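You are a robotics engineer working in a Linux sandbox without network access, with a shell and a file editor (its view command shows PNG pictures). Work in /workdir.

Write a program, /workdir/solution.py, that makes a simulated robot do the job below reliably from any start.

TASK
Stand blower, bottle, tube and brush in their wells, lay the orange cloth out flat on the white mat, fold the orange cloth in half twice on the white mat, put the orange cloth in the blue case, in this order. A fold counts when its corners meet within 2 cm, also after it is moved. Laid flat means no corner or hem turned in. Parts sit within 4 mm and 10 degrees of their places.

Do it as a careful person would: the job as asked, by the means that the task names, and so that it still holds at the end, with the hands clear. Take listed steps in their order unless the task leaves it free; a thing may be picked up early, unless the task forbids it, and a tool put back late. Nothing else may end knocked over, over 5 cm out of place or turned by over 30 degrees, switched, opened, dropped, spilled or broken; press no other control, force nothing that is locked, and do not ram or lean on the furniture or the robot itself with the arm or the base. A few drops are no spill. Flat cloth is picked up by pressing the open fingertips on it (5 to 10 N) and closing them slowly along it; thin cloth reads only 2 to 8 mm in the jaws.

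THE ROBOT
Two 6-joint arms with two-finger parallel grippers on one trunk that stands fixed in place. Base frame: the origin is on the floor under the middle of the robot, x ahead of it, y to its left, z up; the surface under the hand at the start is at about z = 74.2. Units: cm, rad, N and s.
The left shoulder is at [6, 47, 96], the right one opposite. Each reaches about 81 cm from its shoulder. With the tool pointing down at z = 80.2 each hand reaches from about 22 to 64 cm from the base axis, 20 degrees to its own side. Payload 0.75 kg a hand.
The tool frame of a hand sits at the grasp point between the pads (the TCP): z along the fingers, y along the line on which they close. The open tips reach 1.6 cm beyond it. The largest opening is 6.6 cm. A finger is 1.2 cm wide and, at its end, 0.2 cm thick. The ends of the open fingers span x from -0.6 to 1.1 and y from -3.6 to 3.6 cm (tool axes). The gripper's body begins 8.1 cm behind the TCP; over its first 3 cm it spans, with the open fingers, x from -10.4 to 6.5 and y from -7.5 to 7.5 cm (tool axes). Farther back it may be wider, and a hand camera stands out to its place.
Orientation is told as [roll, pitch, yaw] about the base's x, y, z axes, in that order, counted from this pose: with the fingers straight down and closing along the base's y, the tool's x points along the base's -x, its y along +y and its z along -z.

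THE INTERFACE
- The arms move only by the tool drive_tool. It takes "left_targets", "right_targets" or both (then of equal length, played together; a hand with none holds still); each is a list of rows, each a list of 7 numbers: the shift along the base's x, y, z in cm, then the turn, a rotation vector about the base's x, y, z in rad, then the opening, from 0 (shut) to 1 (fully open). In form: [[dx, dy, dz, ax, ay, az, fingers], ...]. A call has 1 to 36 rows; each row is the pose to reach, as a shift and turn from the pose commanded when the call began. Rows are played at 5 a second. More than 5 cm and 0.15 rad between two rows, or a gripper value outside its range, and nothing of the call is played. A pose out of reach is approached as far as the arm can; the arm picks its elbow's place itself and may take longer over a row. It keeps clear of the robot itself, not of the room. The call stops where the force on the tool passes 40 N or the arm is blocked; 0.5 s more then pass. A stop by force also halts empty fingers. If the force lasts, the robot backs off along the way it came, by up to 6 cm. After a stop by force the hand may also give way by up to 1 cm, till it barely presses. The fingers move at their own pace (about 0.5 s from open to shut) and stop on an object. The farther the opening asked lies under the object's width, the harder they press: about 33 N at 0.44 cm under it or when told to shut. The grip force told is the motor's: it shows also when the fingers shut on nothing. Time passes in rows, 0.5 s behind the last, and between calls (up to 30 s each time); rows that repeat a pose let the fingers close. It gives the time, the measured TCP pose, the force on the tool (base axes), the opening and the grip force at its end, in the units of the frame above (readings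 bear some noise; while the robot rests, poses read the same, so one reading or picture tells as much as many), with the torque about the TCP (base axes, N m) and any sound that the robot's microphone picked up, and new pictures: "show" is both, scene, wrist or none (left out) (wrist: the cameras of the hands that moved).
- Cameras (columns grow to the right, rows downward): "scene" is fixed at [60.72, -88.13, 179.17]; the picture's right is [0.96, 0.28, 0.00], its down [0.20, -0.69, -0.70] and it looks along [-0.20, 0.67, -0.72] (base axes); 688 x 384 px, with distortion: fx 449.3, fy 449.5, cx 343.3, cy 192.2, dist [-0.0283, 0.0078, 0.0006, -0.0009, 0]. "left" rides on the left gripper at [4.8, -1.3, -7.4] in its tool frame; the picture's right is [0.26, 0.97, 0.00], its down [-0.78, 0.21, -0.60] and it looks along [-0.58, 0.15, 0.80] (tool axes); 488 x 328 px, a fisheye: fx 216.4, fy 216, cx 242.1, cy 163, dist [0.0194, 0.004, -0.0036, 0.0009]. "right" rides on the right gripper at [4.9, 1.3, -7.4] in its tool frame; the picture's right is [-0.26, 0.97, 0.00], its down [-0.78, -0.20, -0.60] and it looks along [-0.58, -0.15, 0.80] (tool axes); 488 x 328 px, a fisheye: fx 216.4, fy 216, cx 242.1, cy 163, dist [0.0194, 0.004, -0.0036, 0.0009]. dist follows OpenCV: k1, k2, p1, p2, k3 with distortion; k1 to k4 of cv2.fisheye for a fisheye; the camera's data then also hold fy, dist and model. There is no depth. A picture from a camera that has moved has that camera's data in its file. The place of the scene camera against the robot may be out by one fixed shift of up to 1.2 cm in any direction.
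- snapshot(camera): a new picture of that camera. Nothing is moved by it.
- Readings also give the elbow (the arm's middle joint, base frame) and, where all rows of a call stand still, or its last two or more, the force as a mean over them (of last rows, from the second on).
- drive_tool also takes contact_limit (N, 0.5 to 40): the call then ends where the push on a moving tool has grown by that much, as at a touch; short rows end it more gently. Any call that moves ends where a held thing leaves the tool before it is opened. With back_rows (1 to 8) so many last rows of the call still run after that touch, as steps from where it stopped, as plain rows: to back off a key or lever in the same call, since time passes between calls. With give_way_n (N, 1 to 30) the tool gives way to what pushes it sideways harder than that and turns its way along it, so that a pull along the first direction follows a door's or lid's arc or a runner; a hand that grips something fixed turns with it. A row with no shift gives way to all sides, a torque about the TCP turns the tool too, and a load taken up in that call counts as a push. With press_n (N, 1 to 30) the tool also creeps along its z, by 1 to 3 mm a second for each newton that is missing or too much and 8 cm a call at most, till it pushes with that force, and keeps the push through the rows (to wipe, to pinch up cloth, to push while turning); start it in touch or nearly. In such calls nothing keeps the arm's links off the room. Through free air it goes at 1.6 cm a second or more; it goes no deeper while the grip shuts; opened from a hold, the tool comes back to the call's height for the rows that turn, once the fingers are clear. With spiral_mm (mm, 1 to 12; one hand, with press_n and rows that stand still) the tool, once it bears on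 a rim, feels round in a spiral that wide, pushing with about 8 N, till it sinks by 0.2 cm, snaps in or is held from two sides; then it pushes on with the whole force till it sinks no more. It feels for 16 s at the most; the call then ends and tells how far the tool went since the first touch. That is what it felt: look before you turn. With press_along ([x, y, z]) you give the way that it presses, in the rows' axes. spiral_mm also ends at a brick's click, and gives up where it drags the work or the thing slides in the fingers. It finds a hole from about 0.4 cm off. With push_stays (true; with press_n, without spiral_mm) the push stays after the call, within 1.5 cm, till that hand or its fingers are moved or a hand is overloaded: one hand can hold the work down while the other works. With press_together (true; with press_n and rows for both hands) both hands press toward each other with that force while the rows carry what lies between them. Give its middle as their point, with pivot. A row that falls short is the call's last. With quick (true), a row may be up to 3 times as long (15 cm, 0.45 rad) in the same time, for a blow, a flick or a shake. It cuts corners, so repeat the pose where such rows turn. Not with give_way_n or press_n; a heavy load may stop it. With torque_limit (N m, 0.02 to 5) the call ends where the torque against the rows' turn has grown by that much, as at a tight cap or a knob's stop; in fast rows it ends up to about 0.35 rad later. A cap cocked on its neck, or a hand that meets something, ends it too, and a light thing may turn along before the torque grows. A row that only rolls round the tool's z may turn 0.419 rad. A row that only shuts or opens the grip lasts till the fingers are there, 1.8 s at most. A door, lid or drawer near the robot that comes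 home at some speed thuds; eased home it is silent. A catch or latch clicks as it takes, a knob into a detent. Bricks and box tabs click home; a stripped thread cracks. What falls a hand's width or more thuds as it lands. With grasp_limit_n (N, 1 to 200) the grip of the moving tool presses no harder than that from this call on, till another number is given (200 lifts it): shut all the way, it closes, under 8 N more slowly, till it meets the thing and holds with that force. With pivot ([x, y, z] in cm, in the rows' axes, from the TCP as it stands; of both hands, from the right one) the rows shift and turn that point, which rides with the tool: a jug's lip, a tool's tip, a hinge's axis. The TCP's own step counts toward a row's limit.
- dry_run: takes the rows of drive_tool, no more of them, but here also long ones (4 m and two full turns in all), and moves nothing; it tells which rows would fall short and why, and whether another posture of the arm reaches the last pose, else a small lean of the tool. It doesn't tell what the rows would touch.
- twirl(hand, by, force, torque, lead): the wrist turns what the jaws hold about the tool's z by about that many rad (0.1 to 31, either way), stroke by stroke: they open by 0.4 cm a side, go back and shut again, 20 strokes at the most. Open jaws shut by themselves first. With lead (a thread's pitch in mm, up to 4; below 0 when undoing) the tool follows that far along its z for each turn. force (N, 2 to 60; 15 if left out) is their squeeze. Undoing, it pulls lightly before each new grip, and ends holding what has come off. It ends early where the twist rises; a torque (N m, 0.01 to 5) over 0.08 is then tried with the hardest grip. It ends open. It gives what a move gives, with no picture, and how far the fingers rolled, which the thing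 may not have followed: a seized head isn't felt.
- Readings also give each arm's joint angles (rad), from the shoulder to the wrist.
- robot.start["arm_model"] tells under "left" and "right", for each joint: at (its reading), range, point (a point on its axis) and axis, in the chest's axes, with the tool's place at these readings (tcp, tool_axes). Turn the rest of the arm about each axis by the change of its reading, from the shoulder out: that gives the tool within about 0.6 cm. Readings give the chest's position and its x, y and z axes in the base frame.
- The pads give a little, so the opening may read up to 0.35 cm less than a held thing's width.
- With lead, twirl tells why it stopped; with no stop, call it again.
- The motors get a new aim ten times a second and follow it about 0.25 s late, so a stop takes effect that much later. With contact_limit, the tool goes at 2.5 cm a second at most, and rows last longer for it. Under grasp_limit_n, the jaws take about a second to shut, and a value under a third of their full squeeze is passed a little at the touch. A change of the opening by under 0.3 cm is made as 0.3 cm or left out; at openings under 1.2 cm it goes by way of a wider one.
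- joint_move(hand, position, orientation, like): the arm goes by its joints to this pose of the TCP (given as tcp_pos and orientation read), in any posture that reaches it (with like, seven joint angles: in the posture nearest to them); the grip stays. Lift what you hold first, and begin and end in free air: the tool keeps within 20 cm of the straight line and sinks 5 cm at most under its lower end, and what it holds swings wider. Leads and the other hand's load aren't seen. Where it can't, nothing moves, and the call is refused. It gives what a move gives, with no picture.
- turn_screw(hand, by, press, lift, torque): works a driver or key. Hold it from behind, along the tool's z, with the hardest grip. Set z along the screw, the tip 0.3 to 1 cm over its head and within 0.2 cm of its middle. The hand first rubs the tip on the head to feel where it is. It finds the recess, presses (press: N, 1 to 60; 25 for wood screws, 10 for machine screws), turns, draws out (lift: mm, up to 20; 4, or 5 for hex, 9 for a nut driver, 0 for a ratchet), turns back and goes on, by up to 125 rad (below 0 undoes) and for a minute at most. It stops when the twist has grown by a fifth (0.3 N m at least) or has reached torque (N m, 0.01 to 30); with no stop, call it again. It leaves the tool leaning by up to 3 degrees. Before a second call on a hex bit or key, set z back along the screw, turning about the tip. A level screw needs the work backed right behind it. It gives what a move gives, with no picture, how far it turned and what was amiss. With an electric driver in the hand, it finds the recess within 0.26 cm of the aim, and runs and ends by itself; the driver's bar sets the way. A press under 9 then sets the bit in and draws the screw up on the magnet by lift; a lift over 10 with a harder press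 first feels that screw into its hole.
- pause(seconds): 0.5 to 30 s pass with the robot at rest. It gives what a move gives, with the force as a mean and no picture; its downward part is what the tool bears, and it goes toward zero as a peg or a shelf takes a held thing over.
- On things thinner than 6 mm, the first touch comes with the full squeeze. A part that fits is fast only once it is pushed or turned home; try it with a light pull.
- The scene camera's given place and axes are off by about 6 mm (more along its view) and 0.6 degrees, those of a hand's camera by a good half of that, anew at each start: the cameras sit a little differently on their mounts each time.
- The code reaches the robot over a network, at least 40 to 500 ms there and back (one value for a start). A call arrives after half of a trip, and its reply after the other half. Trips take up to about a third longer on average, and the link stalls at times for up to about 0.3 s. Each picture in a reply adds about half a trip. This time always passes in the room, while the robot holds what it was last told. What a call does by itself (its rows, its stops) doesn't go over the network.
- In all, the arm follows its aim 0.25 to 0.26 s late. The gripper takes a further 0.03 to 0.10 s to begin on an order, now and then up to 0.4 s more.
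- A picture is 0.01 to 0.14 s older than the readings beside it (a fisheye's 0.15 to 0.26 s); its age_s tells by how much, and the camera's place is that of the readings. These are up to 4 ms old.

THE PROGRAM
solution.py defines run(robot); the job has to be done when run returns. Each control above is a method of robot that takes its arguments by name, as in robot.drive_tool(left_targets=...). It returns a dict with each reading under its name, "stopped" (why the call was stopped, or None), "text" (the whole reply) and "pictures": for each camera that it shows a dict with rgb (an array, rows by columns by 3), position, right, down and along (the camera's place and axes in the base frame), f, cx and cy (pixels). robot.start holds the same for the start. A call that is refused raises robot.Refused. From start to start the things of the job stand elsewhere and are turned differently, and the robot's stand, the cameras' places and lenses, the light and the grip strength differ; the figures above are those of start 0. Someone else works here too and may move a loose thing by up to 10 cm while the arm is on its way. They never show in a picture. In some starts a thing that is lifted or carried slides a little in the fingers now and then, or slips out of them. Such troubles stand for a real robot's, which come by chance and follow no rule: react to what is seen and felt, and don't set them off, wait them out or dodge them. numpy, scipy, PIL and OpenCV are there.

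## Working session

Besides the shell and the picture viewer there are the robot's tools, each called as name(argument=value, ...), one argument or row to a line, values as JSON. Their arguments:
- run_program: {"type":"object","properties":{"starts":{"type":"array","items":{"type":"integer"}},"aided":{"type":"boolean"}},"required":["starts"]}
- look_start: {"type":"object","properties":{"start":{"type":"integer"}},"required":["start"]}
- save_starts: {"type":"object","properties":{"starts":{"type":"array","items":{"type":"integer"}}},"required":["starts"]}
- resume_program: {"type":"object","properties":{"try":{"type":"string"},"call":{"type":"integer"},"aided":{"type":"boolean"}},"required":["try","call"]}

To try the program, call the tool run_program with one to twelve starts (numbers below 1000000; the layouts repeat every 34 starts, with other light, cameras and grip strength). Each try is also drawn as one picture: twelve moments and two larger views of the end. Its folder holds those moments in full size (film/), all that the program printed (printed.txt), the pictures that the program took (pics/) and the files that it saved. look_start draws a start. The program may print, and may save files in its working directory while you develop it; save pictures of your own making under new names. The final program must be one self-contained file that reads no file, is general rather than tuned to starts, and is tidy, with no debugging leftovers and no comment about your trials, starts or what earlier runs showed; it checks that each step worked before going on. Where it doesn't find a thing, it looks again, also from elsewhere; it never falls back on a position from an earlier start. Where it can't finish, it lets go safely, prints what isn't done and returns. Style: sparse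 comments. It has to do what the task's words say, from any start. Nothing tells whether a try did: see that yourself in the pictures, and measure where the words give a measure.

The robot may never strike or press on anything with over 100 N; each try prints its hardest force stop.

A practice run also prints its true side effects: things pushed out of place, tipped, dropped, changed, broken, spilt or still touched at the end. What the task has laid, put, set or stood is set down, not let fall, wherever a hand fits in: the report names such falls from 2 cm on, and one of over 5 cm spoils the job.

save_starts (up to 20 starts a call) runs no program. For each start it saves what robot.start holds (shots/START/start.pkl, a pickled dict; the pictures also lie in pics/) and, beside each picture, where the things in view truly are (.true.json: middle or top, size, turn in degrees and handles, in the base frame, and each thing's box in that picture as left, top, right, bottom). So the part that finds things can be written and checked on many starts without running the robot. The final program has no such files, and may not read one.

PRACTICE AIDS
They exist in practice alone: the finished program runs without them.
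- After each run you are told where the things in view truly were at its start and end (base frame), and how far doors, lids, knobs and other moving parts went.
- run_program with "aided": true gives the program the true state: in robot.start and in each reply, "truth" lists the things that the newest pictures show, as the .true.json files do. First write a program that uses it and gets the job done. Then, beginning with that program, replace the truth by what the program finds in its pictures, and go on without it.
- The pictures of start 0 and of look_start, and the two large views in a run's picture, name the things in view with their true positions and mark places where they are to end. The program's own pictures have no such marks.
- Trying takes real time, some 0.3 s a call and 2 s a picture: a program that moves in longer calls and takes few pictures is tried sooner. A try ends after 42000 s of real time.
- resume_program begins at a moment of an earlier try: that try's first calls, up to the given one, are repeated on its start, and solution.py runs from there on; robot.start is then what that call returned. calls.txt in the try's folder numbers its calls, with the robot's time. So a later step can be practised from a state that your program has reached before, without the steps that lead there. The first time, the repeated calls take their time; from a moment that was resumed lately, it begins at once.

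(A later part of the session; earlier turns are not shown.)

View /workdir/runs/240_start87/film.png

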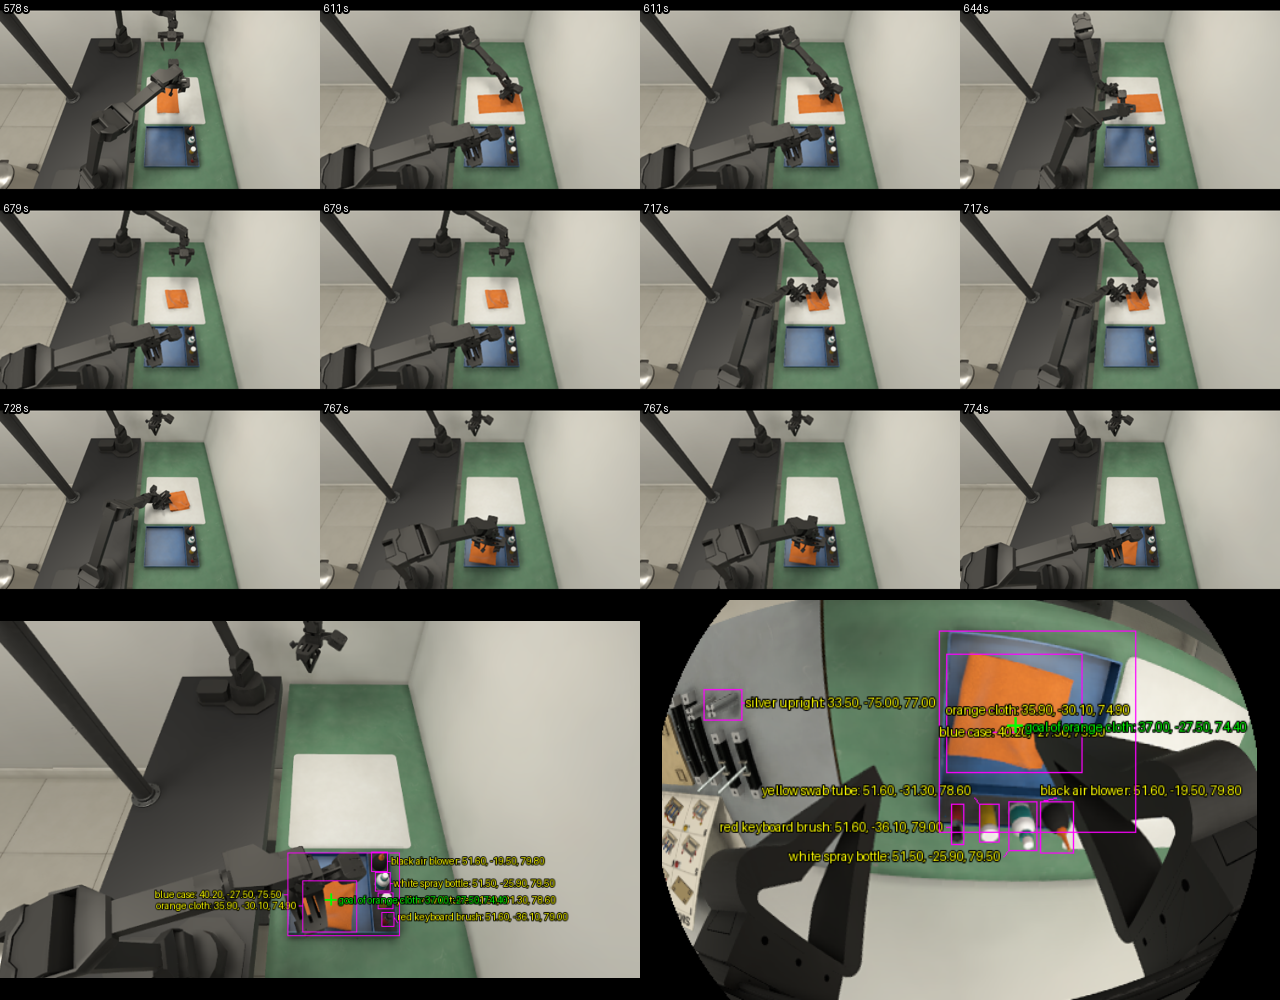

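```bash
cd /workdir && cat > p1.py <<'EOF'
from ed import *
sub('src/g_fold.py','(0, y, z, 1.52, 0) for y, z in ((6, 7.5), (2, 5.5), (-3, 3), (-5, 1))','(0.8, y, z, 1.52, 0) for y, z in ((7, 7.5), (3.5, 5.5), (-1.5, 3), (-3.5, 1))')
sub('src/g_fold.py','self.case.point(0, -5, Case.FLOOR + 1)','self.case.point(0.8, -3.5, Case.FLOOR + 1)')
EOF
python3 p1.py; cp -r src src_bak16; python3 steps.py 139
```

```text
139_start102 [STOP 284 stopped in row 3 (right hand): ] 0:188/.22S 1:322/.4S!not come 2:331/.4S 3:444/.53S!not come 4:450/.54S 5:800/.93m 6:820/.95m 7:833/.98S 8:817/.95m 9:818/.94m 10:820/.95m 11:829/.96m 12:840/.97 F1 13:433/.49 Cr 14:423/.51 F2=3.7 15:220/.28 ST=2.6 16:238/.26S [STOP 588 stopped in row 4 (right hand): ] [STOP 589 stopped in row 3 (right hand): ] 17:141/.18S 18:313/.39S 19:349/.42S 20:375/.45S 21:377/.46S [FAILED Traceback (most recent call last)]
139_start103 0:218/.26S 1:293/.37S 2:411/.51S 3:744/.89S 4:779/.94m 5:765/.92m 6:768/.92m 7:754/.91m!where it 8:754/.91m 9:753/.91m 10:754/.91m 11:736/.89S 12:726/.87S 13:796/.95m 14:810/.97m 15:810/.97m 16:817/.0m 17:814/.0m 18:814/.98S 19:787/.95m 20:785/.95m 21:786/.95m [FAILED Traceback (most recent call last)]
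139_start104 [STOP 196 stopped in row 3 (right hand): ] 0:198/.24S!not come 1:224/.26S 2:334/.41S 3:550/.64S 4:398/.5S 5:775/.91m 6:840/.98m 7:841/.98m 8:844/.99 F1 9:429/.5 Cr 10:426/.52 F2=9.1 11:190/.23S 12:202/.26S 13:211/.28S 14:296/.37S 15:350/.44S 16:187/.25S 17:199/.26S 18:209/.27S 19:298/.37S 20:300/.36S 21:294/.35S [FAILED Traceback (most recent call last)]
139_start106 [STOP 292 stopped in row 3 (right hand): ] [STOP 393 stopped in row 3 (right hand): ] 0:182/.22S 1:357/.44S!not come 2:373/.46S!not come 3:369/.46S 4:445/.53S 5:749/.88S 6:813/.95m 7:832/.98m 8:838/.98m 9:846/.99m 10:848/.99 F1 11:428/.5 Cr 12:429/.49 F2=2.8 13:206/.25S 14:210/.27S 15:360/.43S 16:358/.45S 17:473/.57S 18:795/.94m 19:797/.94m 20:809/.95m 21:807/.95m [FAILED Traceback (most recent call last)]
139_start107 [STOP 196 stopped in row 3 (right hand): ] [STOP 208 stopped in row 3 (right hand): ] 0:172/.21S 1:275/.35S 2:341/.41S 3:317/.4S 4:325/.41S 5:774/.9m 6:837/.98S 7:841/.97m 8:842/.97m 9:846/.98 F1 [STOP 474 stopped in row 5 (left hand): t] 10:438/.51 Cr 11:429/.51 F2=4.2 12:225/.28S 13:377/.46S!not come 14:373/.46S!not come 15:367/.45S!not come 16:364/.45S 17:332/.41S 18:383/.45S 19:308/.36S 20:254/.33S 21:247/.31S [FAILED Traceback (most recent call last)]
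139_start108 0:170/.21S 1:338/.42S 2:596/.72S 3:797/.94m 4:828/.97m 5:826/.99m 6:835/.99m 7:824/.97 F1 8:425/.5 Cr 9:418/.51 F2=5.3 10:213/.26 ST=6.4 [DONE 752.7 [467]]
139_start109 [STOP 265 stopped in row 3 (right hand): ] 0:179/.2S 1:300/.37S 2:323/.38S 3:298/.36S 4:793/.92m 5:821/.96m 6:824/.97m 7:830/.96m 8:833/.97 F1 9:428/.51 Cr 10:427/.5 F2=5.0 11:212/.28S 12:189/.25S 13:313/.39S 14:302/.38S 15:825/.96m 16:833/.98m 17:828/.96m 18:835/.96m 19:836/.98S 20:817/.96m 21:816/.96m [FAILED Traceback (most recent call last)]
139_start110 [STOP 208 stopped in row 3 (right hand): ] 0:204/.24S 1:437/.53S 2:583/.69S 3:754/.89m 4:780/.91m 5:798/.94m 6:807/.94m 7:822/.97m 8:824/.97 F1 9:422/.5 Cr 10:422/.51 F2=3.7 11:209/.27 ST=3.2 12:245/.28S 13:136/.19S 14:266/.34S 15:333/.41S!not come 16:344/.43S 17:418/.52S 18:510/.6S 19:740/.88S 20:669/.78S 21:757/.89m!where it [FAILED Traceback (most recent call last)]
139_start111 0:173/.21S 1:405/.49S 2:554/.67S 3:599/.71S 4:638/.76S 5:592/.71S 6:582/.7S 7:529/.64S 8:718/.86S 9:741/.89S!not come 10:755/.9m 11:765/.9m 12:758/.91m 13:754/.9m 14:757/.91m 15:763/.91m 16:769/.93S 17:790/.94m 18:792/.94m 19:815/.97S 20:752/.9S 21:734/.89S [FAILED Traceback (most recent call last)]
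139_start112 [STOP 252 stopped in row 3 (right hand): ] 0:153/.19S 1:395/.51S!not come 2:418/.52S!where it 3:420/.52S 4:453/.55S 5:801/.96m!where it 6:793/.96m 7:813/.97m!where it 8:817/.97m 9:815/.97m!where it 10:811/.97 F1 11:411/.5 Cr 12:416/.51 F2=2.8 13:208/.27 ST=3.2 [DONE 903.7 [479]]
139_start113 0:187/.22S 1:373/.46S 2:556/.65S 3:553/.65S 4:542/.64S [STOP 357 stopped in row 14 (right hand):] [STOP 366 stopped in row 5 (left hand): t]!slipped 5:299/.37S 6:279/.35S 7:263/.33S!not come 8:269/.34S 9:335/.4S 10:388/.46S!not come 11:387/.47S 12:465/.56S 13:799/.93m 14:799/.93m 15:799/.93m 16:799/.93m 17:801/.94S 18:678/.8S 19:747/.86m 20:749/.88m 21:750/.88m [FAILED Traceback (most recent call last)]
139_start120 0:180/.21S [STOP 273 stopped in row 5 (left hand): t] 1:288/.36S 2:300/.37S!not come 3:305/.38S 4:267/.33S 5:259/.32S 6:272/.34S 7:443/.53S 8:810/.94m 9:808/.94m 10:817/.96m 11:819/.96m 12:821/.96S 13:769/.9m 14:769/.9m 15:768/.9m 16:786/.92m 17:808/.94S 18:786/.93m 19:799/.94m 20:798/.94m 21:800/.94m [FAILED Traceback (most recent call last)]
```

```bash
cd /workdir && cat > notes.py <<'EOF'
# usage: notes.py cols size half run:idx,idx ...
from lib import *
import sys,glob
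cols,size,half=map(int,sys.argv[1:4]); ims=[]
for a in sys.argv[4:]:
    r,idx=a.split(':'); d=glob.glob('runs/'+r.replace('_','_start'))[0]
    if '-' in idx: i,j=map(int,idx.split('-')); idx=range(i,j+1)
    else: idx=map(int,idx.split(','))
    for i in idx:
        n=load(f'{d}/note{i:02d}'); o=Outline(n['views'],n['centre'])
        g=Grid(o.centre,half,2*half/size); v=o.views[int(os.environ.get('K',0))]
        im=np.nan_to_num(g.draw(v,v.rgb.astype(np.float32),MAT_Z+.1)).clip(0,255).astype(np.uint8)[::-1,::-1].copy()
        im=cv2.addWeighted(im,2.2,cv2.GaussianBlur(im,(0,0),7),-1.2,0)
        px=lambda p: tuple(int(x) for x in (size-g.cell(p))[::-1])
        if n['own'] is not None:
            for p in n['own']: cv2.circle(im,px(p),4,(0,200,255),1); cv2.putText(im,'%.1f'%(p[2]-MAT_Z),tuple(np.add(px(p),(-10,-7)).tolist()),0,.35,(0,0,160),1)
        cv2.putText(im,f"{r}:{i} {n['open']} {o.area:.0f}",(4,size//2),0,.45,(0,0,160),1); ims.append(im)
sheet(ims,'v/a.png',cols)
EOF
grep -q "import os" dev.py || sed -i '1i import os' notes.py; python3 notes.py 6 260 19 139_103:3-20 139_102:5-10
```

```text
(no output)
```

View /workdir/v/a.png

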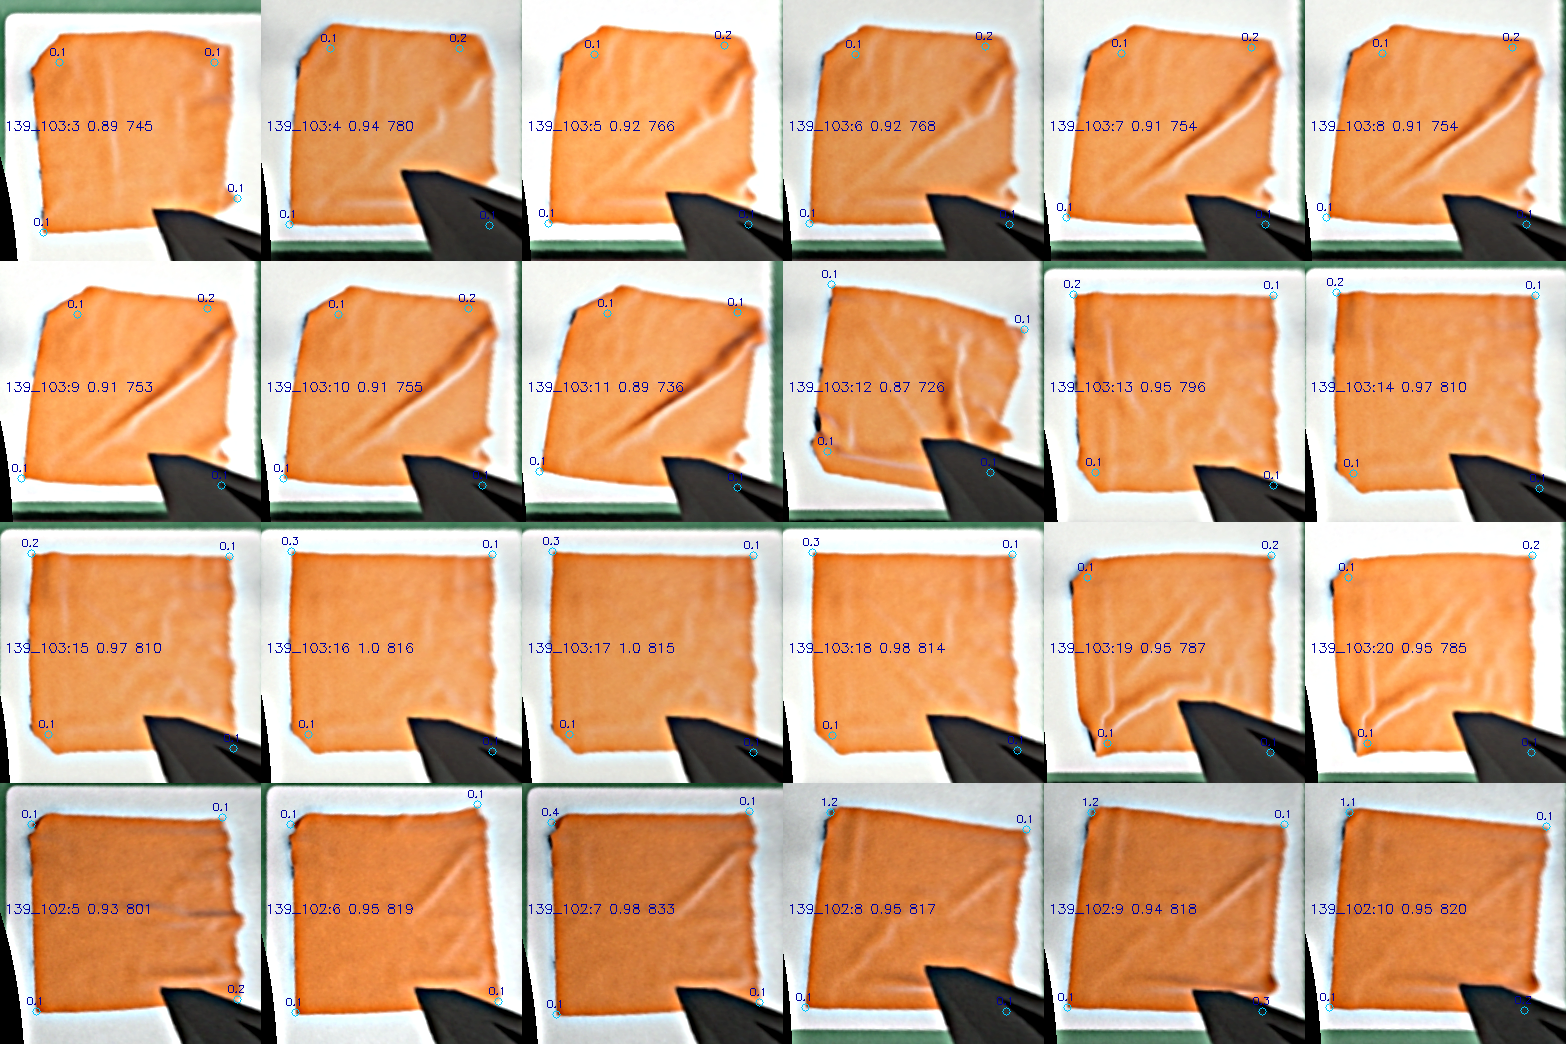

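```bash
cd /workdir && python3 notes.py 6 260 19 139_111:2-11 139_111:16-21 139_113:13,17,18,19 139_120:8,12,13,17,18,21 139_106:5,6,18,21
```

```text
(no output)
```

View /workdir/v/a.png

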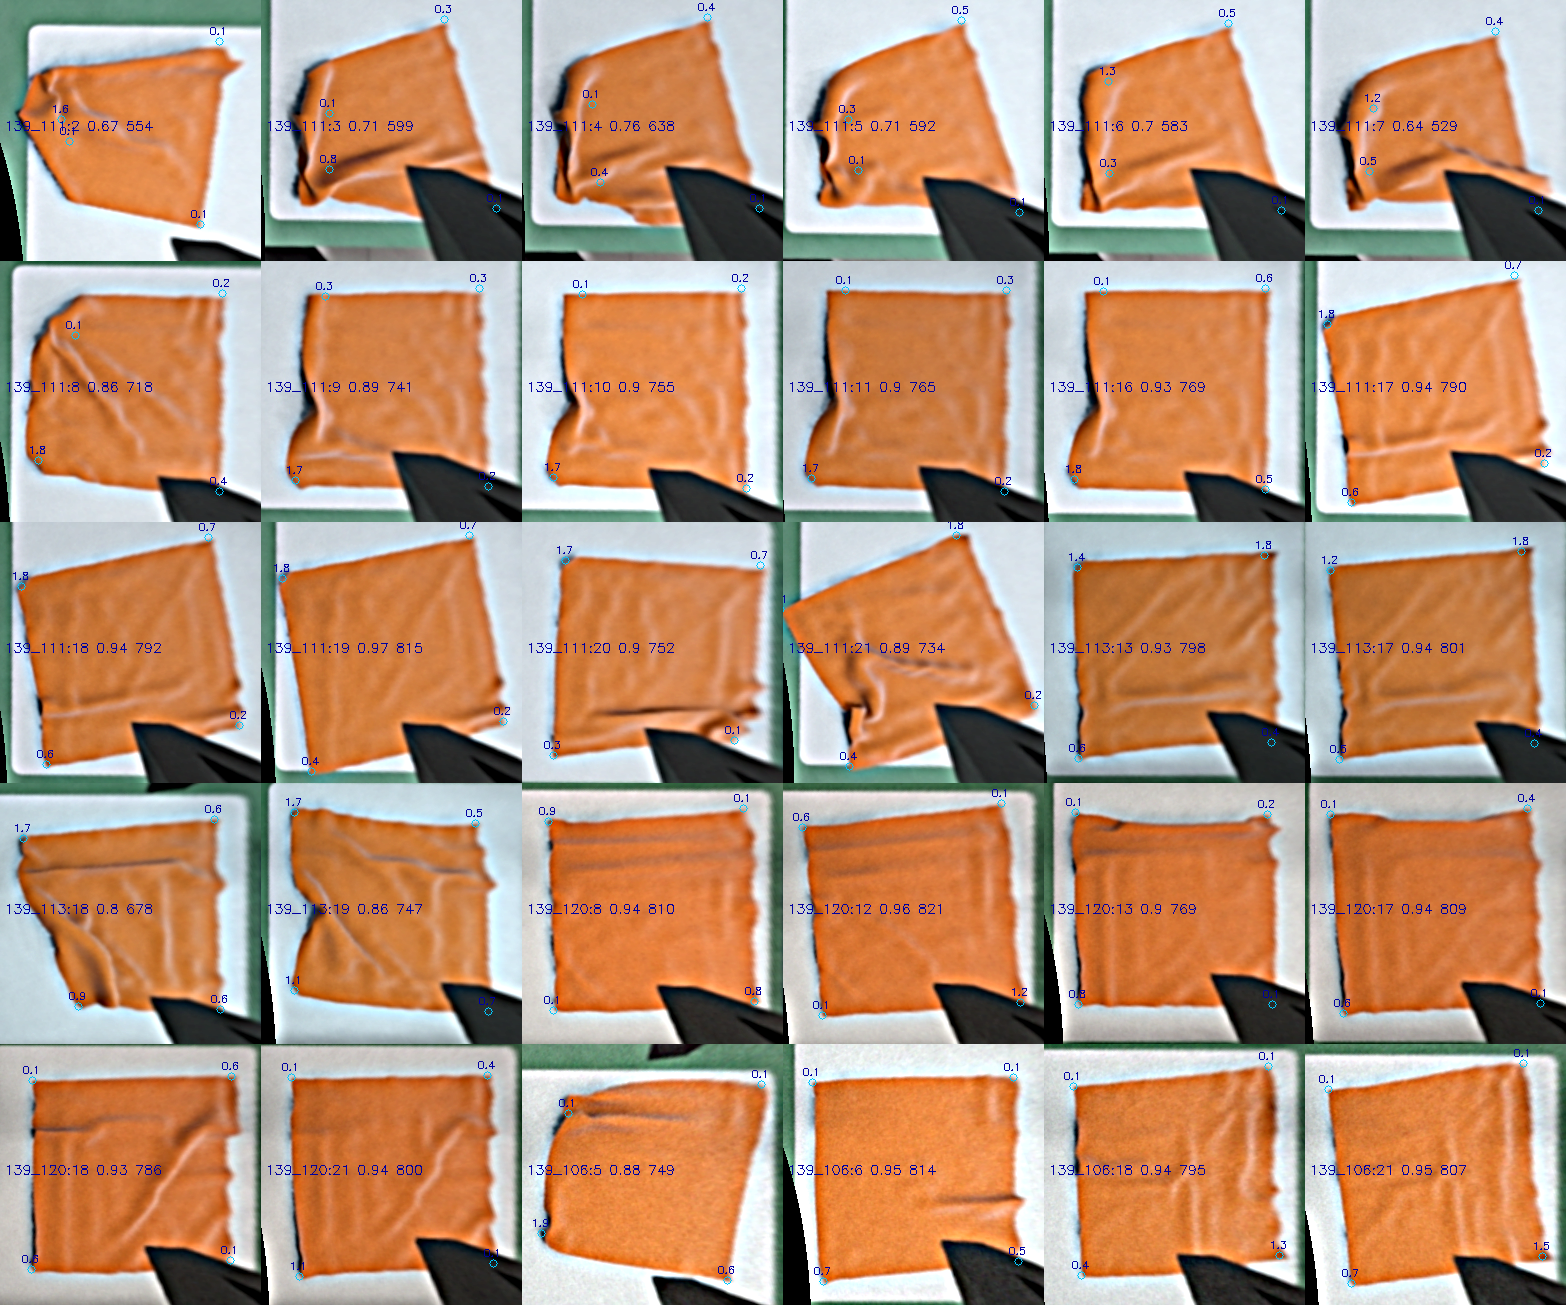

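```bash
cd /workdir && for s in 120 109 106 112; do echo == $s; grep -E "^SEEN|shape|stroke|^STEP|^lay|LOST" runs/139_start$s/log.txt | awk '/^SEEN/{printf "\n%s a%s %s %s ",$2,$5,$7,$8; next} /shape/{sub(/CALL.*/,""); sub(/ *shape 0/,""); printf "%s",$0; next} /^STEP/{next} {printf " | %s",$0}' | grep -E " a(7[4-9]|8)" | cut -c1-200; done
```

```text
== 120
8 a810 (0.94, 75.6)  [28.35 29.2  27.55 29.02] [0.12 0.78 0.02 0.58] 0.43  |   stroke 2 None
9 a808 (0.94, 75.6)  [28.35 29.09 27.47 29.12] [0.47 0.74 0.   0.59] 0.41  |   stroke 0 [((1.2673519914854725), (0.0)), ((0.7326480085142516), (0.32663316582914564))]
10 a817 (0.96, 75.6)  [29.59 28.97 26.99 29.03] [ 0.38  0.86 -0.09  0.48] 0.44  |   stroke 1 [((1.9556824022973989), (0.0)), ((0.044317597702317524), (0.4572864321608039))]
11 a819 (0.96, 75.7)  [29.38 29.25 27.4  28.68] [ 0.43  0.64 -0.04  0.54] 0.41  |   stroke 3 [((3.845050874163353), (0.0)), ((1.8549491258358433), (0.0))]
12 a821 (0.96, 75.4)  [29.21 28.95 27.48 29.  ] [ 0.44  0.46 -0.04  0.3 ] 0.26  | lay 1 0 9.58 True [2, 0] -1.58 1.0 0
13 a769 (0.9, 76.2)  [26.48 29.38 26.82 28.33] [0.66 0.86 0.39 0.25] 0.67  |   stroke 0 None
14 a769 (0.9, 76.2)  [26.42 29.35 26.75 28.36] [0.75 0.79 0.43 0.17] 0.6  |   stroke 2 None
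15 a768 (0.9, 76.2)  [26.49 29.33 26.67 28.35] [0.68 0.87 0.36 0.27] 0.7  |   stroke 3 [((5.26150272200742), (0.0)), ((3.238497277991308), (0.0))]
16 a786 (0.92, 76.0)  [26.53 28.84 27.85 28.85] [0.58 0.56 0.53 0.09] 0.47  |   stroke 1 [((0.13527926442571217), (0.0)), ((1.864720735573994), (0.41809045226130664))]
17 a808 (0.94, 75.8)  [26.75 29.36 28.47 28.73] [0.48 0.3  0.31 0.18] 0.24  | lay 2 1 11.14 True [0, 1] 0.18 1.0 0
18 a786 (0.93, 76.0)  [27.66 28.18 28.18 28.13] [0.55 0.22 0.42 0.69] 0.48  |   stroke 3 [((4.460447306000444), (0.0)), ((2.7395526939985224), (0.0))]
19 a799 (0.94, 75.6)  [27.83 29.01 28.42 27.99] [0.14 0.36 0.91 0.45] 0.52  |   stroke 0 None
20 a798 (0.94, 75.6)  [27.85 29.14 28.37 27.82] [0.14 0.41 0.92 0.38] 0.51  |   stroke 2 None
21 a800 (0.94, 75.6)  [27.91 29.02 28.39 27.92] [0.19 0.32 0.93 0.35] 0.61  |   stroke 1 [((0.9154476110208116), (0.0)), ((1.084552388978891), (0.40502512562814075))]
== 109
4 a793 (0.92, 75.5)  [27.02 28.89 27.98 28.89] [-0.09  0.37  0.93  0.17] 0.42  |   stroke 0 [((1.1339310569123653), (0.40502512562814075)), ((0.866068943087358), (0.241708542713568))]
5 a821 (0.96, 75.4)  [28.65 29.15 28.25 28.57] [0.09 0.37 0.87 0.13] 0.28  |   stroke 2 [((0.913240513925774), (0.26783919597989975)), ((1.0867594860739493), (0.6728643216080402))]
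6 a824 (0.97, 75.2)  [28.34 28.85 29.3  28.18] [-0.02  0.24  0.66  0.24] 0.23  |   stroke 3 [((0.9352394927199085), (0.0)), ((1.0647605072798203), (0.0))]
7 a830 (0.96, 75.2)  [28.39 28.59 29.46 28.66] [0.12 0.09 0.64 0.35] 0.21  |   stroke 1 [((0.6183634286121686), (0.37236180904522626)), ((2.5816365713873886), (0.3396984924623115))]
8 a833 (0.97, 75.0)  [28.53 29.51 29.35 27.92] [0.16 0.36 0.66 0.39] 0.18 
15 a825 (0.96, 75.6)  [28.96 28.41 28.59 29.19] [ 0.12  2.08  0.61 -0.14] 0.32  |   stroke 1 [((0.8588055842337499), (0.29396984924623104)), ((1.141194415765973), (0.39195979899497474))]
16 a833 (0.98, 75.5)  [28.64 28.84 28.99 29.26] [-0.01  1.98  0.45  0.1 ] 0.35  |   stroke 0 [((0.8625737197436594), (0.43768844221105535)), ((1.137426280256066), (0.2809045226130652))]
17 a828 (0.96, 75.5)  [29.16 28.65 28.86 28.65] [-0.11  2.11  0.38  0.03] 0.32  |   stroke 1 [((0.9860243978628348), (0.31356783919598)), ((2.2139756021367214), (0.32010050251256295))]
18 a835 (0.96, 75.5)  [28.81 29.22 29.06 28.69] [-0.04  1.96  0.52  0.19] 0.16  |   stroke 3 [((0.9925103628498898), (0.0)), ((1.0074896371498367), (0.0))]
19 a836 (0.98, 75.5)  [28.9  28.75 29.2  29.05] [-0.06  1.83  0.46  0.22] 0.31  | lay 4 0 6.53 True [0, 0] -0.03 -1.0 0
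20 a817 (0.96, 75.6)  [29.12 28.77 27.8  28.88] [-0.16  2.07  0.51  0.16] 0.21  |   stroke 1 [((0.8989627566697624), (0.215577889447236)), ((1.1010372433299576), (0.47035175879396995))]
21 a816 (0.96, 75.5)  [28.55 28.87 28.09 29.04] [-0.14  1.82  0.42  0.3 ] 0.25  |   stroke 0 [((0.6291322665493784), (0.463819095477387)), ((1.3708677334503425), (0.3592964824120603))]
== 106
5 a749 (0.88, 76.8)  [30.41 29.56 23.7  28.04] [0.19 1.92 1.31 1.74] 1.19  | lay 3 0 0.16 False [0, 1] 0.08 -1.0 0
6 a813 (0.95, 75.7)  [27.06 29.19 29.48 28.71] [-0.09  0.61  0.51  0.92] 0.28  |   stroke 0 [((1.6230522125724338), (0.0849246231155773)), ((1.5769477874271236), (0.463819095477387))]
7 a832 (0.98, 75.1)  [28.72 29.16 29.17 28.48] [0.08 0.63 0.48 0.73] 0.19  |   stroke 3 [((1.673998341581688), (0.0)), ((1.5260016584178757), (0.0))]
8 a838 (0.98, 75.0)  [28.98 28.6  29.25 29.09] [-0.03  0.58  0.48  0.7 ] 0.18  |   stroke 1 [((1.0854799723577844), (0.0)), ((0.914520027641934), (0.6271356783919597))]
9 a846 (0.99, 75.0)  [29.44 29.32 28.85 28.67] [0.01 0.56 0.15 0.56] 0.1  |   stroke 2 None
10 a848 (0.99, 75.0)  [29.46 29.31 28.98 28.72] [-0.04  0.56  0.22  0.63] 0.18 
18 a795 (0.94, 75.6)  [28.29 27.53 28.24 28.76] [ 0.75 -0.01  0.26  0.82] 0.38  |   stroke 1 None
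19 a797 (0.94, 75.6)  [28.31 27.63 28.31 28.87] [ 0.77 -0.06  0.41  0.89] 0.39  |   stroke 2 [((1.6904429987783887), (0.03266331658291547)), ((1.5095570012211543), (0.6663316582914572))]
20 a809 (0.95, 75.6)  [27.84 27.86 29.46 28.51] [ 0.43 -0.11  0.35  0.7 ] 0.32  |   stroke 0 [((1.3268660120713596), (0.3005025125628141)), ((4.673133987927788), (0.6532663316582914))]
21 a807 (0.95, 75.7)  [29.01 28.09 28.56 28.02] [0.43 0.76 0.4  0.39] 0.25  |   stroke 3 [((0.7170149449233452), (0.0)), ((1.282985055076376), (0.0))]
== 112
5 a801 (0.96, 75.6)  [28.8  27.89 27.7  29.19] [0.05 1.07 0.11 0.36] 0.96  |   stroke 1 [((1.3220290737964455), (0.3984924623115578)), ((3.177970926202919), (0.3984924623115578))] | LOST Lost('the clo
6 a793 (0.96, 75.6)  [28.77 27.67 27.5  28.99] [0.02 1.   0.1  0.63] 0.9  |   stroke 2 [((1.2977709361185237), (0.31356783919598)), ((0.7022290638811962), (0.6271356783919597))]
7 a813 (0.97, 75.4)  [28.62 27.8  28.92 28.72] [-0.02  0.7   0.04  0.26] 0.71  |   stroke 1 [((1.0709070722486114), (0.3984924623115578)), ((3.4290929277507614), (0.385427135678392))] | LOST Lost('the
8 a817 (0.97, 75.4)  [28.7  28.06 29.   28.66] [0.   0.81 0.28 0.14] 0.83  |   stroke 3 [((0.8066459851831498), (0.0)), ((1.1933540148165742), (0.0))]
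9 a815 (0.97, 75.5)  [28.49 27.73 29.16 28.96] [-0.09  0.89  0.11  0.37] 0.67  |   stroke 0 [((0.9414108972168899), (0.535678391959799)), ((2.258589102782657), (0.47688442211055276))] | LOST Lost('the
10 a811 (0.97, 75.5)  [28.62 27.77 29.03 28.82] [-0.12  0.86  0.09  0.29] 0.87 
```

```bash
cd /workdir && cat > t32.py <<'EOF'
from lib import *
import re,glob,sys
np.set_printoptions(precision=1,suppress=True,linewidth=200)
for d in sorted(glob.glob('runs/%s*'%sys.argv[1])):
    for l in open(d+'/log.txt'):
        if m:=re.match(r'SEEN (\d+) \S+ area',l): i=int(m[1])
        elif m:=re.match(r'  stroke (\d) \[',l):
            n=load(f'{d}/note{i:02d}'); P=n['own']-n['mat'].centre; k=np.argsort([bearing(p-P.mean(0)) for p in P]); P=P[k]; s=int(m[1]); u=unit(P[(s+1)%4]-P[s]); idx=(np.arange(4)+s)%4
            print('\n',d[-3:],i,'side',s,'len',norm(np.roll(P,-1,0)-P)[idx],'z',P[idx[:2],2],end=' ')
        elif l.startswith(('  drawn','  brushed')):
            Q=np.array([list(map(float,x.split())) for x in re.findall(r'\d:\(([^)]*)\)',l)])[k]
            print(l.split()[0],((Q-P)@u)[idx[:2]],norm(np.roll(Q,-1,0)-Q)[idx],Q[idx[:2],2],end=' '); P=Q
EOF
python3 t32.py 139_start10 | cut -c1-200
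```

```text
 102 5 side 0 len [26.7 27.9 27.3 29.5] z [0.2 0.1] drawn [-0.6  2.1] [29.5 26.6 27.4 29.7] [1.3 0.1] 
 102 6 side 1 len [27.4 27.5 29.7 28.9] z [0.1 0.1] drawn [-0.8  1.1] [29.3 27.2 29.7 28.6] [0.1 0.2] 
 102 8 side 0 len [26.8 28.7 28.7 29.3] z [0.1 0.1] drawn [-0.4  0.8] [28.  26.8 28.7 26.4] [0.2 0.1] 
 102 9 side 1 len [28.2 28.7 28.5 27.5] z [0.1 1.2] drawn [-1.   0.5] [29.7 28.8 28.5 26.6] [0.1 1. ] 
 102 10 side 0 len [27.2 29.  28.7 28.5] z [0.2 0.1] drawn [-0.3  1.4] [28.9 27.  28.6 28.1] [2.7 0.4] 
 102 11 side 3 len [29.  28.7 28.2 28.6] z [0.1 1.3] drawn [-0.7 -0.5] [29.3 28.8 28.2 28.1] [0.9 1.8] 
 103 4 side 1 len [18.8 26.4 29.3 26.2] z [0.2 0.1] drawn [-0.5  0.7] [20.  25.8 29.3 26. ] [0.1 0.1] 
 103 6 side 1 len [19.1 25.6 29.3 26.3] z [0.2 0.1] drawn [-1.  -1.6] [18.5 25.4 29.3 25.9] [0.  0.1] 
 103 7 side 1 len [19.  25.2 29.2 26. ] z [0.2 0.1] 
 103 10 side 1 len [19.  25.2 29.2 26. ] z [0.2 0.1] drawn [-1.6 -2.2] [18.4 25.3 29.3 25.5] [0.  0.1] 
 103 13 side 3 len [26.1 27.8 29.2 26.2] z [0.1 0.1] drawn [-0.9  0.8] [27.8 28.2 29.1 26.4] [0.  0.1] 
 103 15 side 1 len [29.  26.6 27.2 28.2] z [0.1 0.2] drawn [-0.2  0.8] [30.  26.4 27.2 28.7] [0.1 0.2] brushed [-0.2 -0.9] [29.3 26.9 27.  28.8] [0.1 0.3] 
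 103 17 side 3 len [27.  28.8 29.3 26.9] z [0.1 0.1] drawn [-0.2  0.6] [27.8 28.5 29.3 26.8] [0.1 0.1] 
 103 21 side 1 len [27.  24.4 23.9 28.9] z [0.2 0.1] drawn [-0.   0.7] [27.8 24.1 23.9 29.2] [0.2 0.1] brushed [0.8 0.3] [27.3 24.4 23.9 29.6] [0.2 0.1] 
 104 5 side 2 len [23.5 27.9 28.6 28.8] z [0.1 0.1] drawn [-3.1  1.9] [28.6 28.6 28.7 27.2] [0.7 0.1] brushed [1.1 1.9] [29.4 29.5 29.2 28.6] [0.2 0.1] 
 104 6 side 1 len [28.6 29.4 29.5 29.2] z [0.2 0.2] drawn [0.  0.9] [29.5 28.6 29.4 29.4] [0.9 0.8] 
 104 7 side 3 len [29.4 29.3 29.3 28.6] z [0.1 0.3] drawn [-0.1  0.7] [30.2 29.1 29.2 28.5] [0.1 0.2] brushed [-0.3 -0.9] [29.6 29.5 29.2 28.7] [0.1 0.3] 
 106 6 side 0 len [27.  29.4 29.2 28.7] z [0.5 0.1] drawn [-1.2  1.3] [29.5 29.2 29.2 27.8] [0.8 0.1] 
 106 7 side 3 len [28.2 29.1 29.5 29. ] z [0.7 0.9] drawn [-0.9  0.5] [29.6 28.6 29.1 29. ] [1.2 0.7] 
 106 8 side 1 len [29.3 29.4 29.2 28.7] z [0.1 0.1] drawn [-0.4  0.3] [30.1 29.2 29.1 29. ] [0.1 0.1] brushed [-0.8 -1. ] [29.8 29.4 28.8 29.4] [0.1 0.1] 
 106 19 side 2 len [27.6 29.1 27.7 28.7] z [0.1 0.4] drawn [-1.8  0.5] [29.9 29.5 27.8 27.6] [0.1 0.4] 
 106 20 side 0 len [27.9 28.2 29.4 28.8] z [1.2 0.1] drawn [-0.7 -0.1] [28.5 28.5 28.6 27.3] [1.8 0.1] 
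 106 21 side 3 len [28.2 28.4 28.8 28.6] z [0.7 1.5] drawn [-1.1  0. ] [29.3 28.1 28.5 28.3] [0.6 1.8] 
 107 5 side 2 len [25.  28.6 27.3 26.1] z [0.1 0.1] drawn [-2.2  1.1] [28.4 29.  27.3 24.8] [0.1 0.1] brushed [-3.7 -4.1] [28.  29.1 28.3 26.4] [0.1 0.1] 
 107 7 side 1 len [28.3 28.8 29.3 29.5] z [0.8 0.1] drawn [-0.7 -0.3] [28.7 28.8 29.3 29.3] [1.  0.1] 
 107 8 side 2 len [29.1 29.3 29.4 28.8] z [0.1 0.1] drawn [-1.1 -0.3] [29.9 29.5 29.5 28.3] [0.1 0.1] 
 108 3 side 0 len [27.4 28.7 27.9 28.8] z [0.1 0.5] drawn [-1.   1.3] [29.7 28.3 28.  28.3] [0.1 1.1] 
 108 4 side 3 len [28.3 29.5 28.9 28.1] z [0.1 0.1] drawn [-0.9  1. ] [30.2 29.2 28.9 27.7] [0.3 0.1] brushed [1.  0.4] [29.6 29.4 28.6 28. ] [0.2 0.1] 
 108 5 side 1 len [28.6 28.  29.6 29.4] z [0.6 1.4] drawn [-0.3 -0.1] [28.8 27.9 29.5 29.2] [0.1 1.6] 
 108 6 side 2 len [28.  29.4 29.4 28.6] z [1.6 0.4] drawn [-0.5 -0.3] [28.2 29.5 29.4 28.2] [1.5 1.4] 
 109 4 side 0 len [27.3 29.  27.3 29.3] z [0.4 0.2] drawn [-0.5  1.2] [29.1 28.5 27.4 29.3] [0.2 0.5] 
 109 5 side 2 len [27.6 29.4 28.8 29.1] z [0.1 0.2] drawn [-1.9  0.2] [29.7 29.3 28.8 27.7] [0.6 0.7] 
 109 6 side 3 len [29.3 28.8 28.5 29. ] z [0.3 0.4] drawn [-0.3  0.7] [30.3 28.7 28.6 29. ] [0.1 0.3] brushed [ 0.4 -0. ] [29.9 28.6 28.7 28.9] [0.3 0.4] 
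 109 7 side 1 len [28.7 28.9 29.9 28.6] z [0.2 0.1] drawn [-0.4  0.3] [29.4 28.8 29.8 28.9] [0.1 0.5] 
 109 15 side 1 len [25.8 28.6 29.4 26.8] z [0.1 1.4] drawn [-0.7  0.4] [26.9 28.9 29.4 26.6] [0.1 1.2] 
 109 16 side 0 len [26.4 26.5 29.2 29.4] z [0.1 0.1] drawn [0.1 1.3] [27.6 25.4 29.2 29.4] [0.4 0.1] 
 109 17 side 1 len [25.8 29.2 29.  26.9] z [0.2 1.3] drawn [-0.9  0.2] [27.  29.3 29.  26.6] [0.1 1.4] 
 109 18 side 3 len [29.  26.5 26.5 29.3] z [0.4 0.1] drawn [-0.3  0.7] [30.  26.7 26.5 29.1] [0.7 0.2] brushed [0.6 0.1] [29.5 26.5 26.4 29.2] [0.4 0.2] 
 109 20 side 1 len [26.1 27.9 29.1 27. ] z [0.1 1.4] drawn [-0.5  0.3] [26.9 27.8 29.1 26.6] [0.1 1.3] 
 109 21 side 0 len [26.5 26.5 28.3 29.1] z [0.1 0.1] drawn [0.4 1.2] [27.4 25.4 28.3 29.2] [0.3 0.1] 
```

```bash
cd /workdir && grep -hE "on fold|creased" runs/139_start*/log.txt | cut -c1-150; grep -h "shape 1" runs/139_start*/log.txt | cut -c1-100; grep -E "^SEEN|shape" runs/139_start103/log.txt | grep -A1 -E "SEEN (3|4|13|16) " | cut -c1-120;  grep -E "^SEEN|shape" runs/139_start120/log.txt | grep -A1 -E "SEEN (8|13|18) " | cut -c1-120
```

```text
  on fold  0:(-11.7 17.4 0.9) 1:(-9.8 17.0 1.0) 2:(-10.6 -12.0 0.1) 3:(-11.0 -11.3 1.0) max 29.4 [0.0, 0.0] R (2.3 0.4 0.6) L (2.4 6.1 0.4) top 75.6 [
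  creased  0:(-11.4 17.3 0.9) 1:(-9.8 16.8 0.9) 2:(-10.6 -12.1 0.1) 3:(-10.8 -11.5 0.9) max 29.4 [0.0, 0.0] R (2.0 -8.9 0.6) L (2.5 15.6 0.5) top 75.5
  on fold  0:(-17.3 18.3 0.3) 1:(-17.4 17.8 0.3) 2:(-17.9 -11.5 0.6) 3:(-17.4 -11.1 0.1) max 29.8 [0.0, 0.0] R (-4.0 0.7 0.5) L (-4.0 6.2 0.4) top 75.
  creased  0:(-17.5 18.3 0.4) 1:(-17.5 17.7 0.4) 2:(-17.6 -11.7 0.4) 3:(-17.4 -11.1 0.1) max 30.0 [0.0, 0.0] R (-4.4 -9.2 0.5) L (-3.7 16.3 0.4) top 7
  on fold  0:(-11.1 18.0 0.1) 1:(-11.3 17.4 0.8) 2:(-11.0 -11.7 1.2) 3:(-10.8 -11.7 0.8) max 29.7 [0.0, 0.0] R (2.5 0.6 0.5) L (2.5 6.1 0.5) top 75.4 
  creased  0:(-11.3 17.9 0.1) 1:(-11.5 17.2 0.8) 2:(-11.0 -11.8 1.1) 3:(-11.0 -11.7 0.8) max 29.7 [0.0, 0.0] R (1.9 -9.4 0.3) L (2.6 15.6 0.5) top 75.
  on fold  0:(-16.8 18.3 0.4) 1:(-16.6 18.1 0.2) 2:(-16.9 -11.2 0.1) 3:(-17.3 -10.8 0.8) max 29.5 [0.0, 0.0] R (-3.2 0.5 0.5) L (-3.3 6.1 0.5) top 75.
  creased  0:(-16.5 18.6 0.3) 1:(-16.7 18.0 0.2) 2:(-17.1 -11.1 0.1) 3:(-17.3 -10.5 0.9) max 29.7 [0.0, 0.0] R (-3.5 -9.0 0.6) L (-3.4 15.9 0.6) top 7
  on fold  0:(-15.2 -11.2 0.1) 1:(-13.2 17.1 0.1) 2:(-14.8 18.2 1.2) 3:(-15.8 -11.3 0.1) max 29.5 [0.0, 0.0] R (-1.8 0.4 0.3) L (-1.6 6.0 0.7) top 75.
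  creased  0:(-15.3 -11.2 0.1) 1:(-13.2 17.0 0.1) 2:(-14.7 17.8 1.2) 3:(-15.7 -11.5 0.2) max 29.3 [0.0, 0.0] R (-2.3 -9.4 0.5) L (-1.7 15.3 0.6) top 7
  on fold  0:(-14.7 18.7 0.1) 1:(-15.8 -10.6 0.1) 2:(-15.8 -11.4 0.5) 3:(-15.3 18.2 0.4) max 30.1 [0.0, 0.0] R (-2.3 0.6 0.5) L (-2.2 6.3 0.5) top 75.
  creased  0:(-14.9 18.7 0.1) 1:(-15.8 -10.6 0.1) 2:(-15.9 -11.3 0.7) 3:(-15.3 18.1 0.4) max 30.0 [0.0, 0.0] R (-2.9 -8.5 0.5) L (-1.8 15.3 0.4) top 7
  on fold  0:(-16.6 -11.4 0.1) 1:(-16.6 17.9 0.1) 2:(-16.8 18.0 0.2) 3:(-17.0 -11.0 0.8) max 29.4 [0.0, 0.0] R (-3.4 0.5 0.6) L (-3.5 6.0 0.5) top 75.
  creased  0:(-16.9 -11.5 0.1) 1:(-16.7 17.8 0.1) 2:(-16.6 17.9 0.3) 3:(-17.1 -11.1 0.7) max 29.4 [0.0, 0.0] R (-3.8 -9.1 0.6) L (-3.6 15.6 0.5) top 7
  on fold  0:(-15.7 17.9 0.1) 1:(-16.0 18.1 0.5) 2:(-16.4 -11.1 0.6) 3:(-15.8 -10.6 0.1) max 29.2 [0.0, 0.0] R (-2.7 0.6 0.7) L (-2.8 5.9 0.5) top 75.
  creased  0:(-15.8 17.9 0.1) 1:(-15.8 18.1 0.5) 2:(-16.4 -11.0 0.8) 3:(-15.9 -10.7 0.1) max 29.1 [0.0, 0.0] R (-3.2 -9.3 0.6) L (-2.6 15.4 0.5) top 7
   shape 1 [14.48 29.21 15.18 29.36] [0.78 0.14 0.38 0.57] 0.17 CALL [520]
   shape 1 [14.15 29.61 14.72 29.15] [0.07 0.18 0.15 0.84] 0.43 CALL [533]
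   shape 1 [14.64 28.62 14.94 29.54] [0.35 0.11 0.31 0.74] 0.24 CALL [434]
   shape 1 [14.28 29.53 14.54 29.64] [0.2  0.14 0.27 0.44] 0.09 CALL [448]
   shape 1 [14.74 28.68 14.69 29.5 ] [0.61 0.   0.16 0.64] 0.29 CALL [588]
   shape 1 [14.56 29.59 14.56 29.36] [0.37 0.16 0.25 0.37] 0.14 CALL [602]
   shape 1 [14.99 29.32 14.79 29.72] [0.72 0.43 0.15 0.41] 0.23 CALL [483]
   shape 1 [14.72 29.54 14.34 29.55] [0.64 0.25 0.13 0.24] 0.14 CALL [496]
   shape 1 [14.73 29.13 14.51 29.25] [0.5  0.37 0.2  0.53] 0.3 CALL [404]
   shape 1 [14.31 29.48 14.16 29.35] [0.17 0.18 0.07 0.88] 0.15 CALL [417]
   shape 1 [14.58 28.74 14.9  29.85] [0.55 0.36 0.22 1.  ] 0.33 CALL [452]
   shape 1 [14.33 29.42 14.64 29.71] [0.24 0.27 0.07 0.83] 0.18 CALL [466]
   shape 1 [14.32 28.63 14.84 29.39] [0.57 0.21 0.12 0.87] 0.36 CALL [409]
   shape 1 [14.26 29.33 14.68 29.1 ] [0.26 0.19 0.27 0.45] 0.11 CALL [423]
   shape 1 [14.41 28.87 14.37 28.83] [0.4  0.18 0.17 0.49] 0.65 CALL [415]
   shape 1 [14.34 29.61 14.26 28.85] [0.21 0.22 0.23 0.29] 0.35 CALL [429]
SEEN 3 570.6 area 744 True (0.89, 76.1) 0:0.73*3 1:0.04 2:0.00 3:0.73*2
   shape 0 [27.56 29.42 29.12 24.39] [0.43 2.41 3.21 0.22] 1.73 CALL [330]
SEEN 4 617.0 area 779 True (0.94, 76.3) 0:0.75*3 1:0.38 2:0.01 3:0.90*2
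   shape 0 [26.96 27.36 29.44 29.44] [0.23 2.39 3.02 0.46] 1.99 CALL [354]
--
SEEN 13 787.5 area 796 True (0.95, 75.5) 0:0.69*0 1:0.68*1 2:0.12*2 3:0.00 4:0.01
   shape 0 [27.65 28.81 29.09 27.94] [0.15 0.33 0.85 2.1 ] 0.47 CALL [451]
--
SEEN 16 833.9 area 817 True (1.0, 75.3) 0:0.79*0 1:0.80*1 2:0.77*2 3:0.01 4:0.00
   shape 0 [28.   29.02 28.75 28.73] [-0.14  0.07  0.56  2.  ] 0.27 CALL [479]
SEEN 8 746.1 area 810 True (0.94, 75.6) 0:0.63*2 1:0.56*3 2:0.52*0 3:0.55*1
   shape 0 [28.35 29.2  27.55 29.02] [0.12 0.78 0.02 0.58] 0.43 CALL [442]
--
SEEN 13 865.9 area 769 True (0.9, 76.2) 0:0.57*1 1:0.23*2 2:0.78*3 3:0.61*0
   shape 0 [26.48 29.38 26.82 28.33] [0.66 0.86 0.39 0.25] 0.67 CALL [520]
--
SEEN 18 971.5 area 786 True (0.93, 76.0) 0:0.71*1 1:0.83*2 2:0.81*3 3:0.57*0
   shape 0 [27.66 28.18 28.18 28.13] [0.55 0.22 0.42 0.69] 0.48 CALL [589]
```

```bash
cd /workdir && cat > p1.py <<'EOF'
from ed import *
cut('src/g_fold.py','    def fingertips','    def turn(','')
sub('src/f_cloth.py','''    def release(self, sweeps, leans=None):''','''    def fingertip(self, arm, track):
        """A grip with which the shut fingers can follow this track on the table without turning, or None."""
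        farthest = max(track, key=lambda point: norm(point - arm.shoulder))
        along = arm.radial_hand(farthest)[1][:, 2]
        for roll in (0, np.pi / 2, -np.pi / 2):
            grips = [Grip(point, bearing(farthest - arm.shoulder) + np.pi / 2 + roll, 0.0, lean=unit(at_height(along, 0.0)) * np.arccos(-along[2]))
                     for point in (track[0], farthest, track[-1])]
            if all(self.can_take(arm, grip) for grip in grips):
                return grips[0]
        return None

    def shove(self, options, press=4):
        """Follows the first of these tracks that are within reach with pressed fingertips, which move all layers alike."""
        for tracks in options:
            grips = {arm: self.fingertip(arm, track) for arm, track in tracks.items()}
            if all(grips.values()) and (len(grips) == 1 or arms_gap({arm: grip.pose for arm, grip in grips.items()}) > 1.5):
                self.hover(grips)
                self.touch_down(grips, press)
                tell(self, "on")  #D
                self.bear_down({arm: [(point - track[0], 0.0) for point in [*track[1:], track[-1]]] for arm, track in tracks.items()}, press)
                tell(self, "shoved"); log("  ends", *[(arm.tip - track[-1])[:2] for arm, track in tracks.items()])  #D
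                self.cloth_at = self.cloth_at + np.mean([track[-1] - track[0] for track in tracks.values()], 0)
                return self.lift_off(grips)
        raise OutOfReach("the cloth is out of reach")

    def release(self, sweeps, leans=None):''')
sub('src/f_cloth.py','''        return (bool(pose) and self.room(pose) > 1 and hand_gap(pose, grip.width, self.obstacles()) > 0.5
                and arm.reaches(pose, (pose[0] + 5 * UP, pose[1])))''','''        return (bool(pose) and self.room(pose, HAND_RIM) > 1 and hand_gap(pose, grip.width, self.obstacles()) > 0.5
                and arm.reaches(pose, arm.raised(pose, 5)))''')
EOF
grep -n "def hand_gap" -A14 src/d_items.py; grep -n "self.room(" src/*.py | cut -c1-140; ls start0/pics; python3 - <<'EOF'
from PIL import Image
import glob
f=sorted(glob.glob('/workdir/runs/240_start87/film/*'))
print(f)
a=Image.open('/workdir/start0/pics/000_scene.png'); a.crop((200,0,560,280)).resize((1260,980),Image.LANCZOS).save('/workdir/v/a.png')
EOF
```

```text
13:def hand_gap(pose, opening, balls):
14-    """How near the hand comes to balls given as rows of (x, y, z, radius)."""
15-    x, y, z = ((balls[:, :3] - pose[0]) @ pose[1]).T
16-    back, out = TIP[2] - z, np.abs(y) - opening / 2
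17-    finger = np.max([np.abs(x - 0.26) - 0.5 - 0.3 * np.clip(back, 0, 6), -out, 0.9 * (out - 0.3 - 0.45 * np.maximum(back, 0)), -back], 0)
18-    body = np.max([x - 6.5, -10.4 - x, np.abs(y) - 7.5, z + 8.1], 0)
19-    camera = norm(np.c_[x - 5.2, y / 1.5, z + 8.5]) - 3
20-    return np.min(np.min([finger, body, camera], 0) - balls[:, 3], initial=9.0)
21-
22-
23-class ItemHands(Cell):
24-    """Finds the items, brings them over to the right hand by way of the mat and stands them in their wells."""
25-
26-    def __init__(self, robot):
27-        super().__init__(robot)
src/d_items.py:51:            if arm.reaches(pose) and self.room(pose) > 1:
src/d_items.py:162:        return min(*gaps, self.room(pose) - 1)
src/f_cloth.py:69:        return (bool(pose) and self.room(pose) > 1 and hand_gap(pose, grip.width, self.obstacles()) > 0.5
000_left.json
000_left.png
000_right.json
000_right.png
000_scene.json
000_scene.png
['/workdir/runs/240_start87/film/00_578s.png', '/workdir/runs/240_start87/film/01_611s.png', '/workdir/runs/240_start87/film/02_611s.png', '/workdir/runs/240_start87/film/03_644s.png', '/workdir/runs/240_start87/film/04_679s.png', '/workdir/runs/240_start87/film/05_679s.png', '/workdir/runs/240_start87/film/06_717s.png', '/workdir/runs/240_start87/film/07_717s.png', '/workdir/runs/240_start87/film/08_728s.png', '/workdir/runs/240_start87/film/09_767s.png', '/workdir/runs/240_start87/film/10_767s.png', '/workdir/runs/240_start87/film/11_774s.png']
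```

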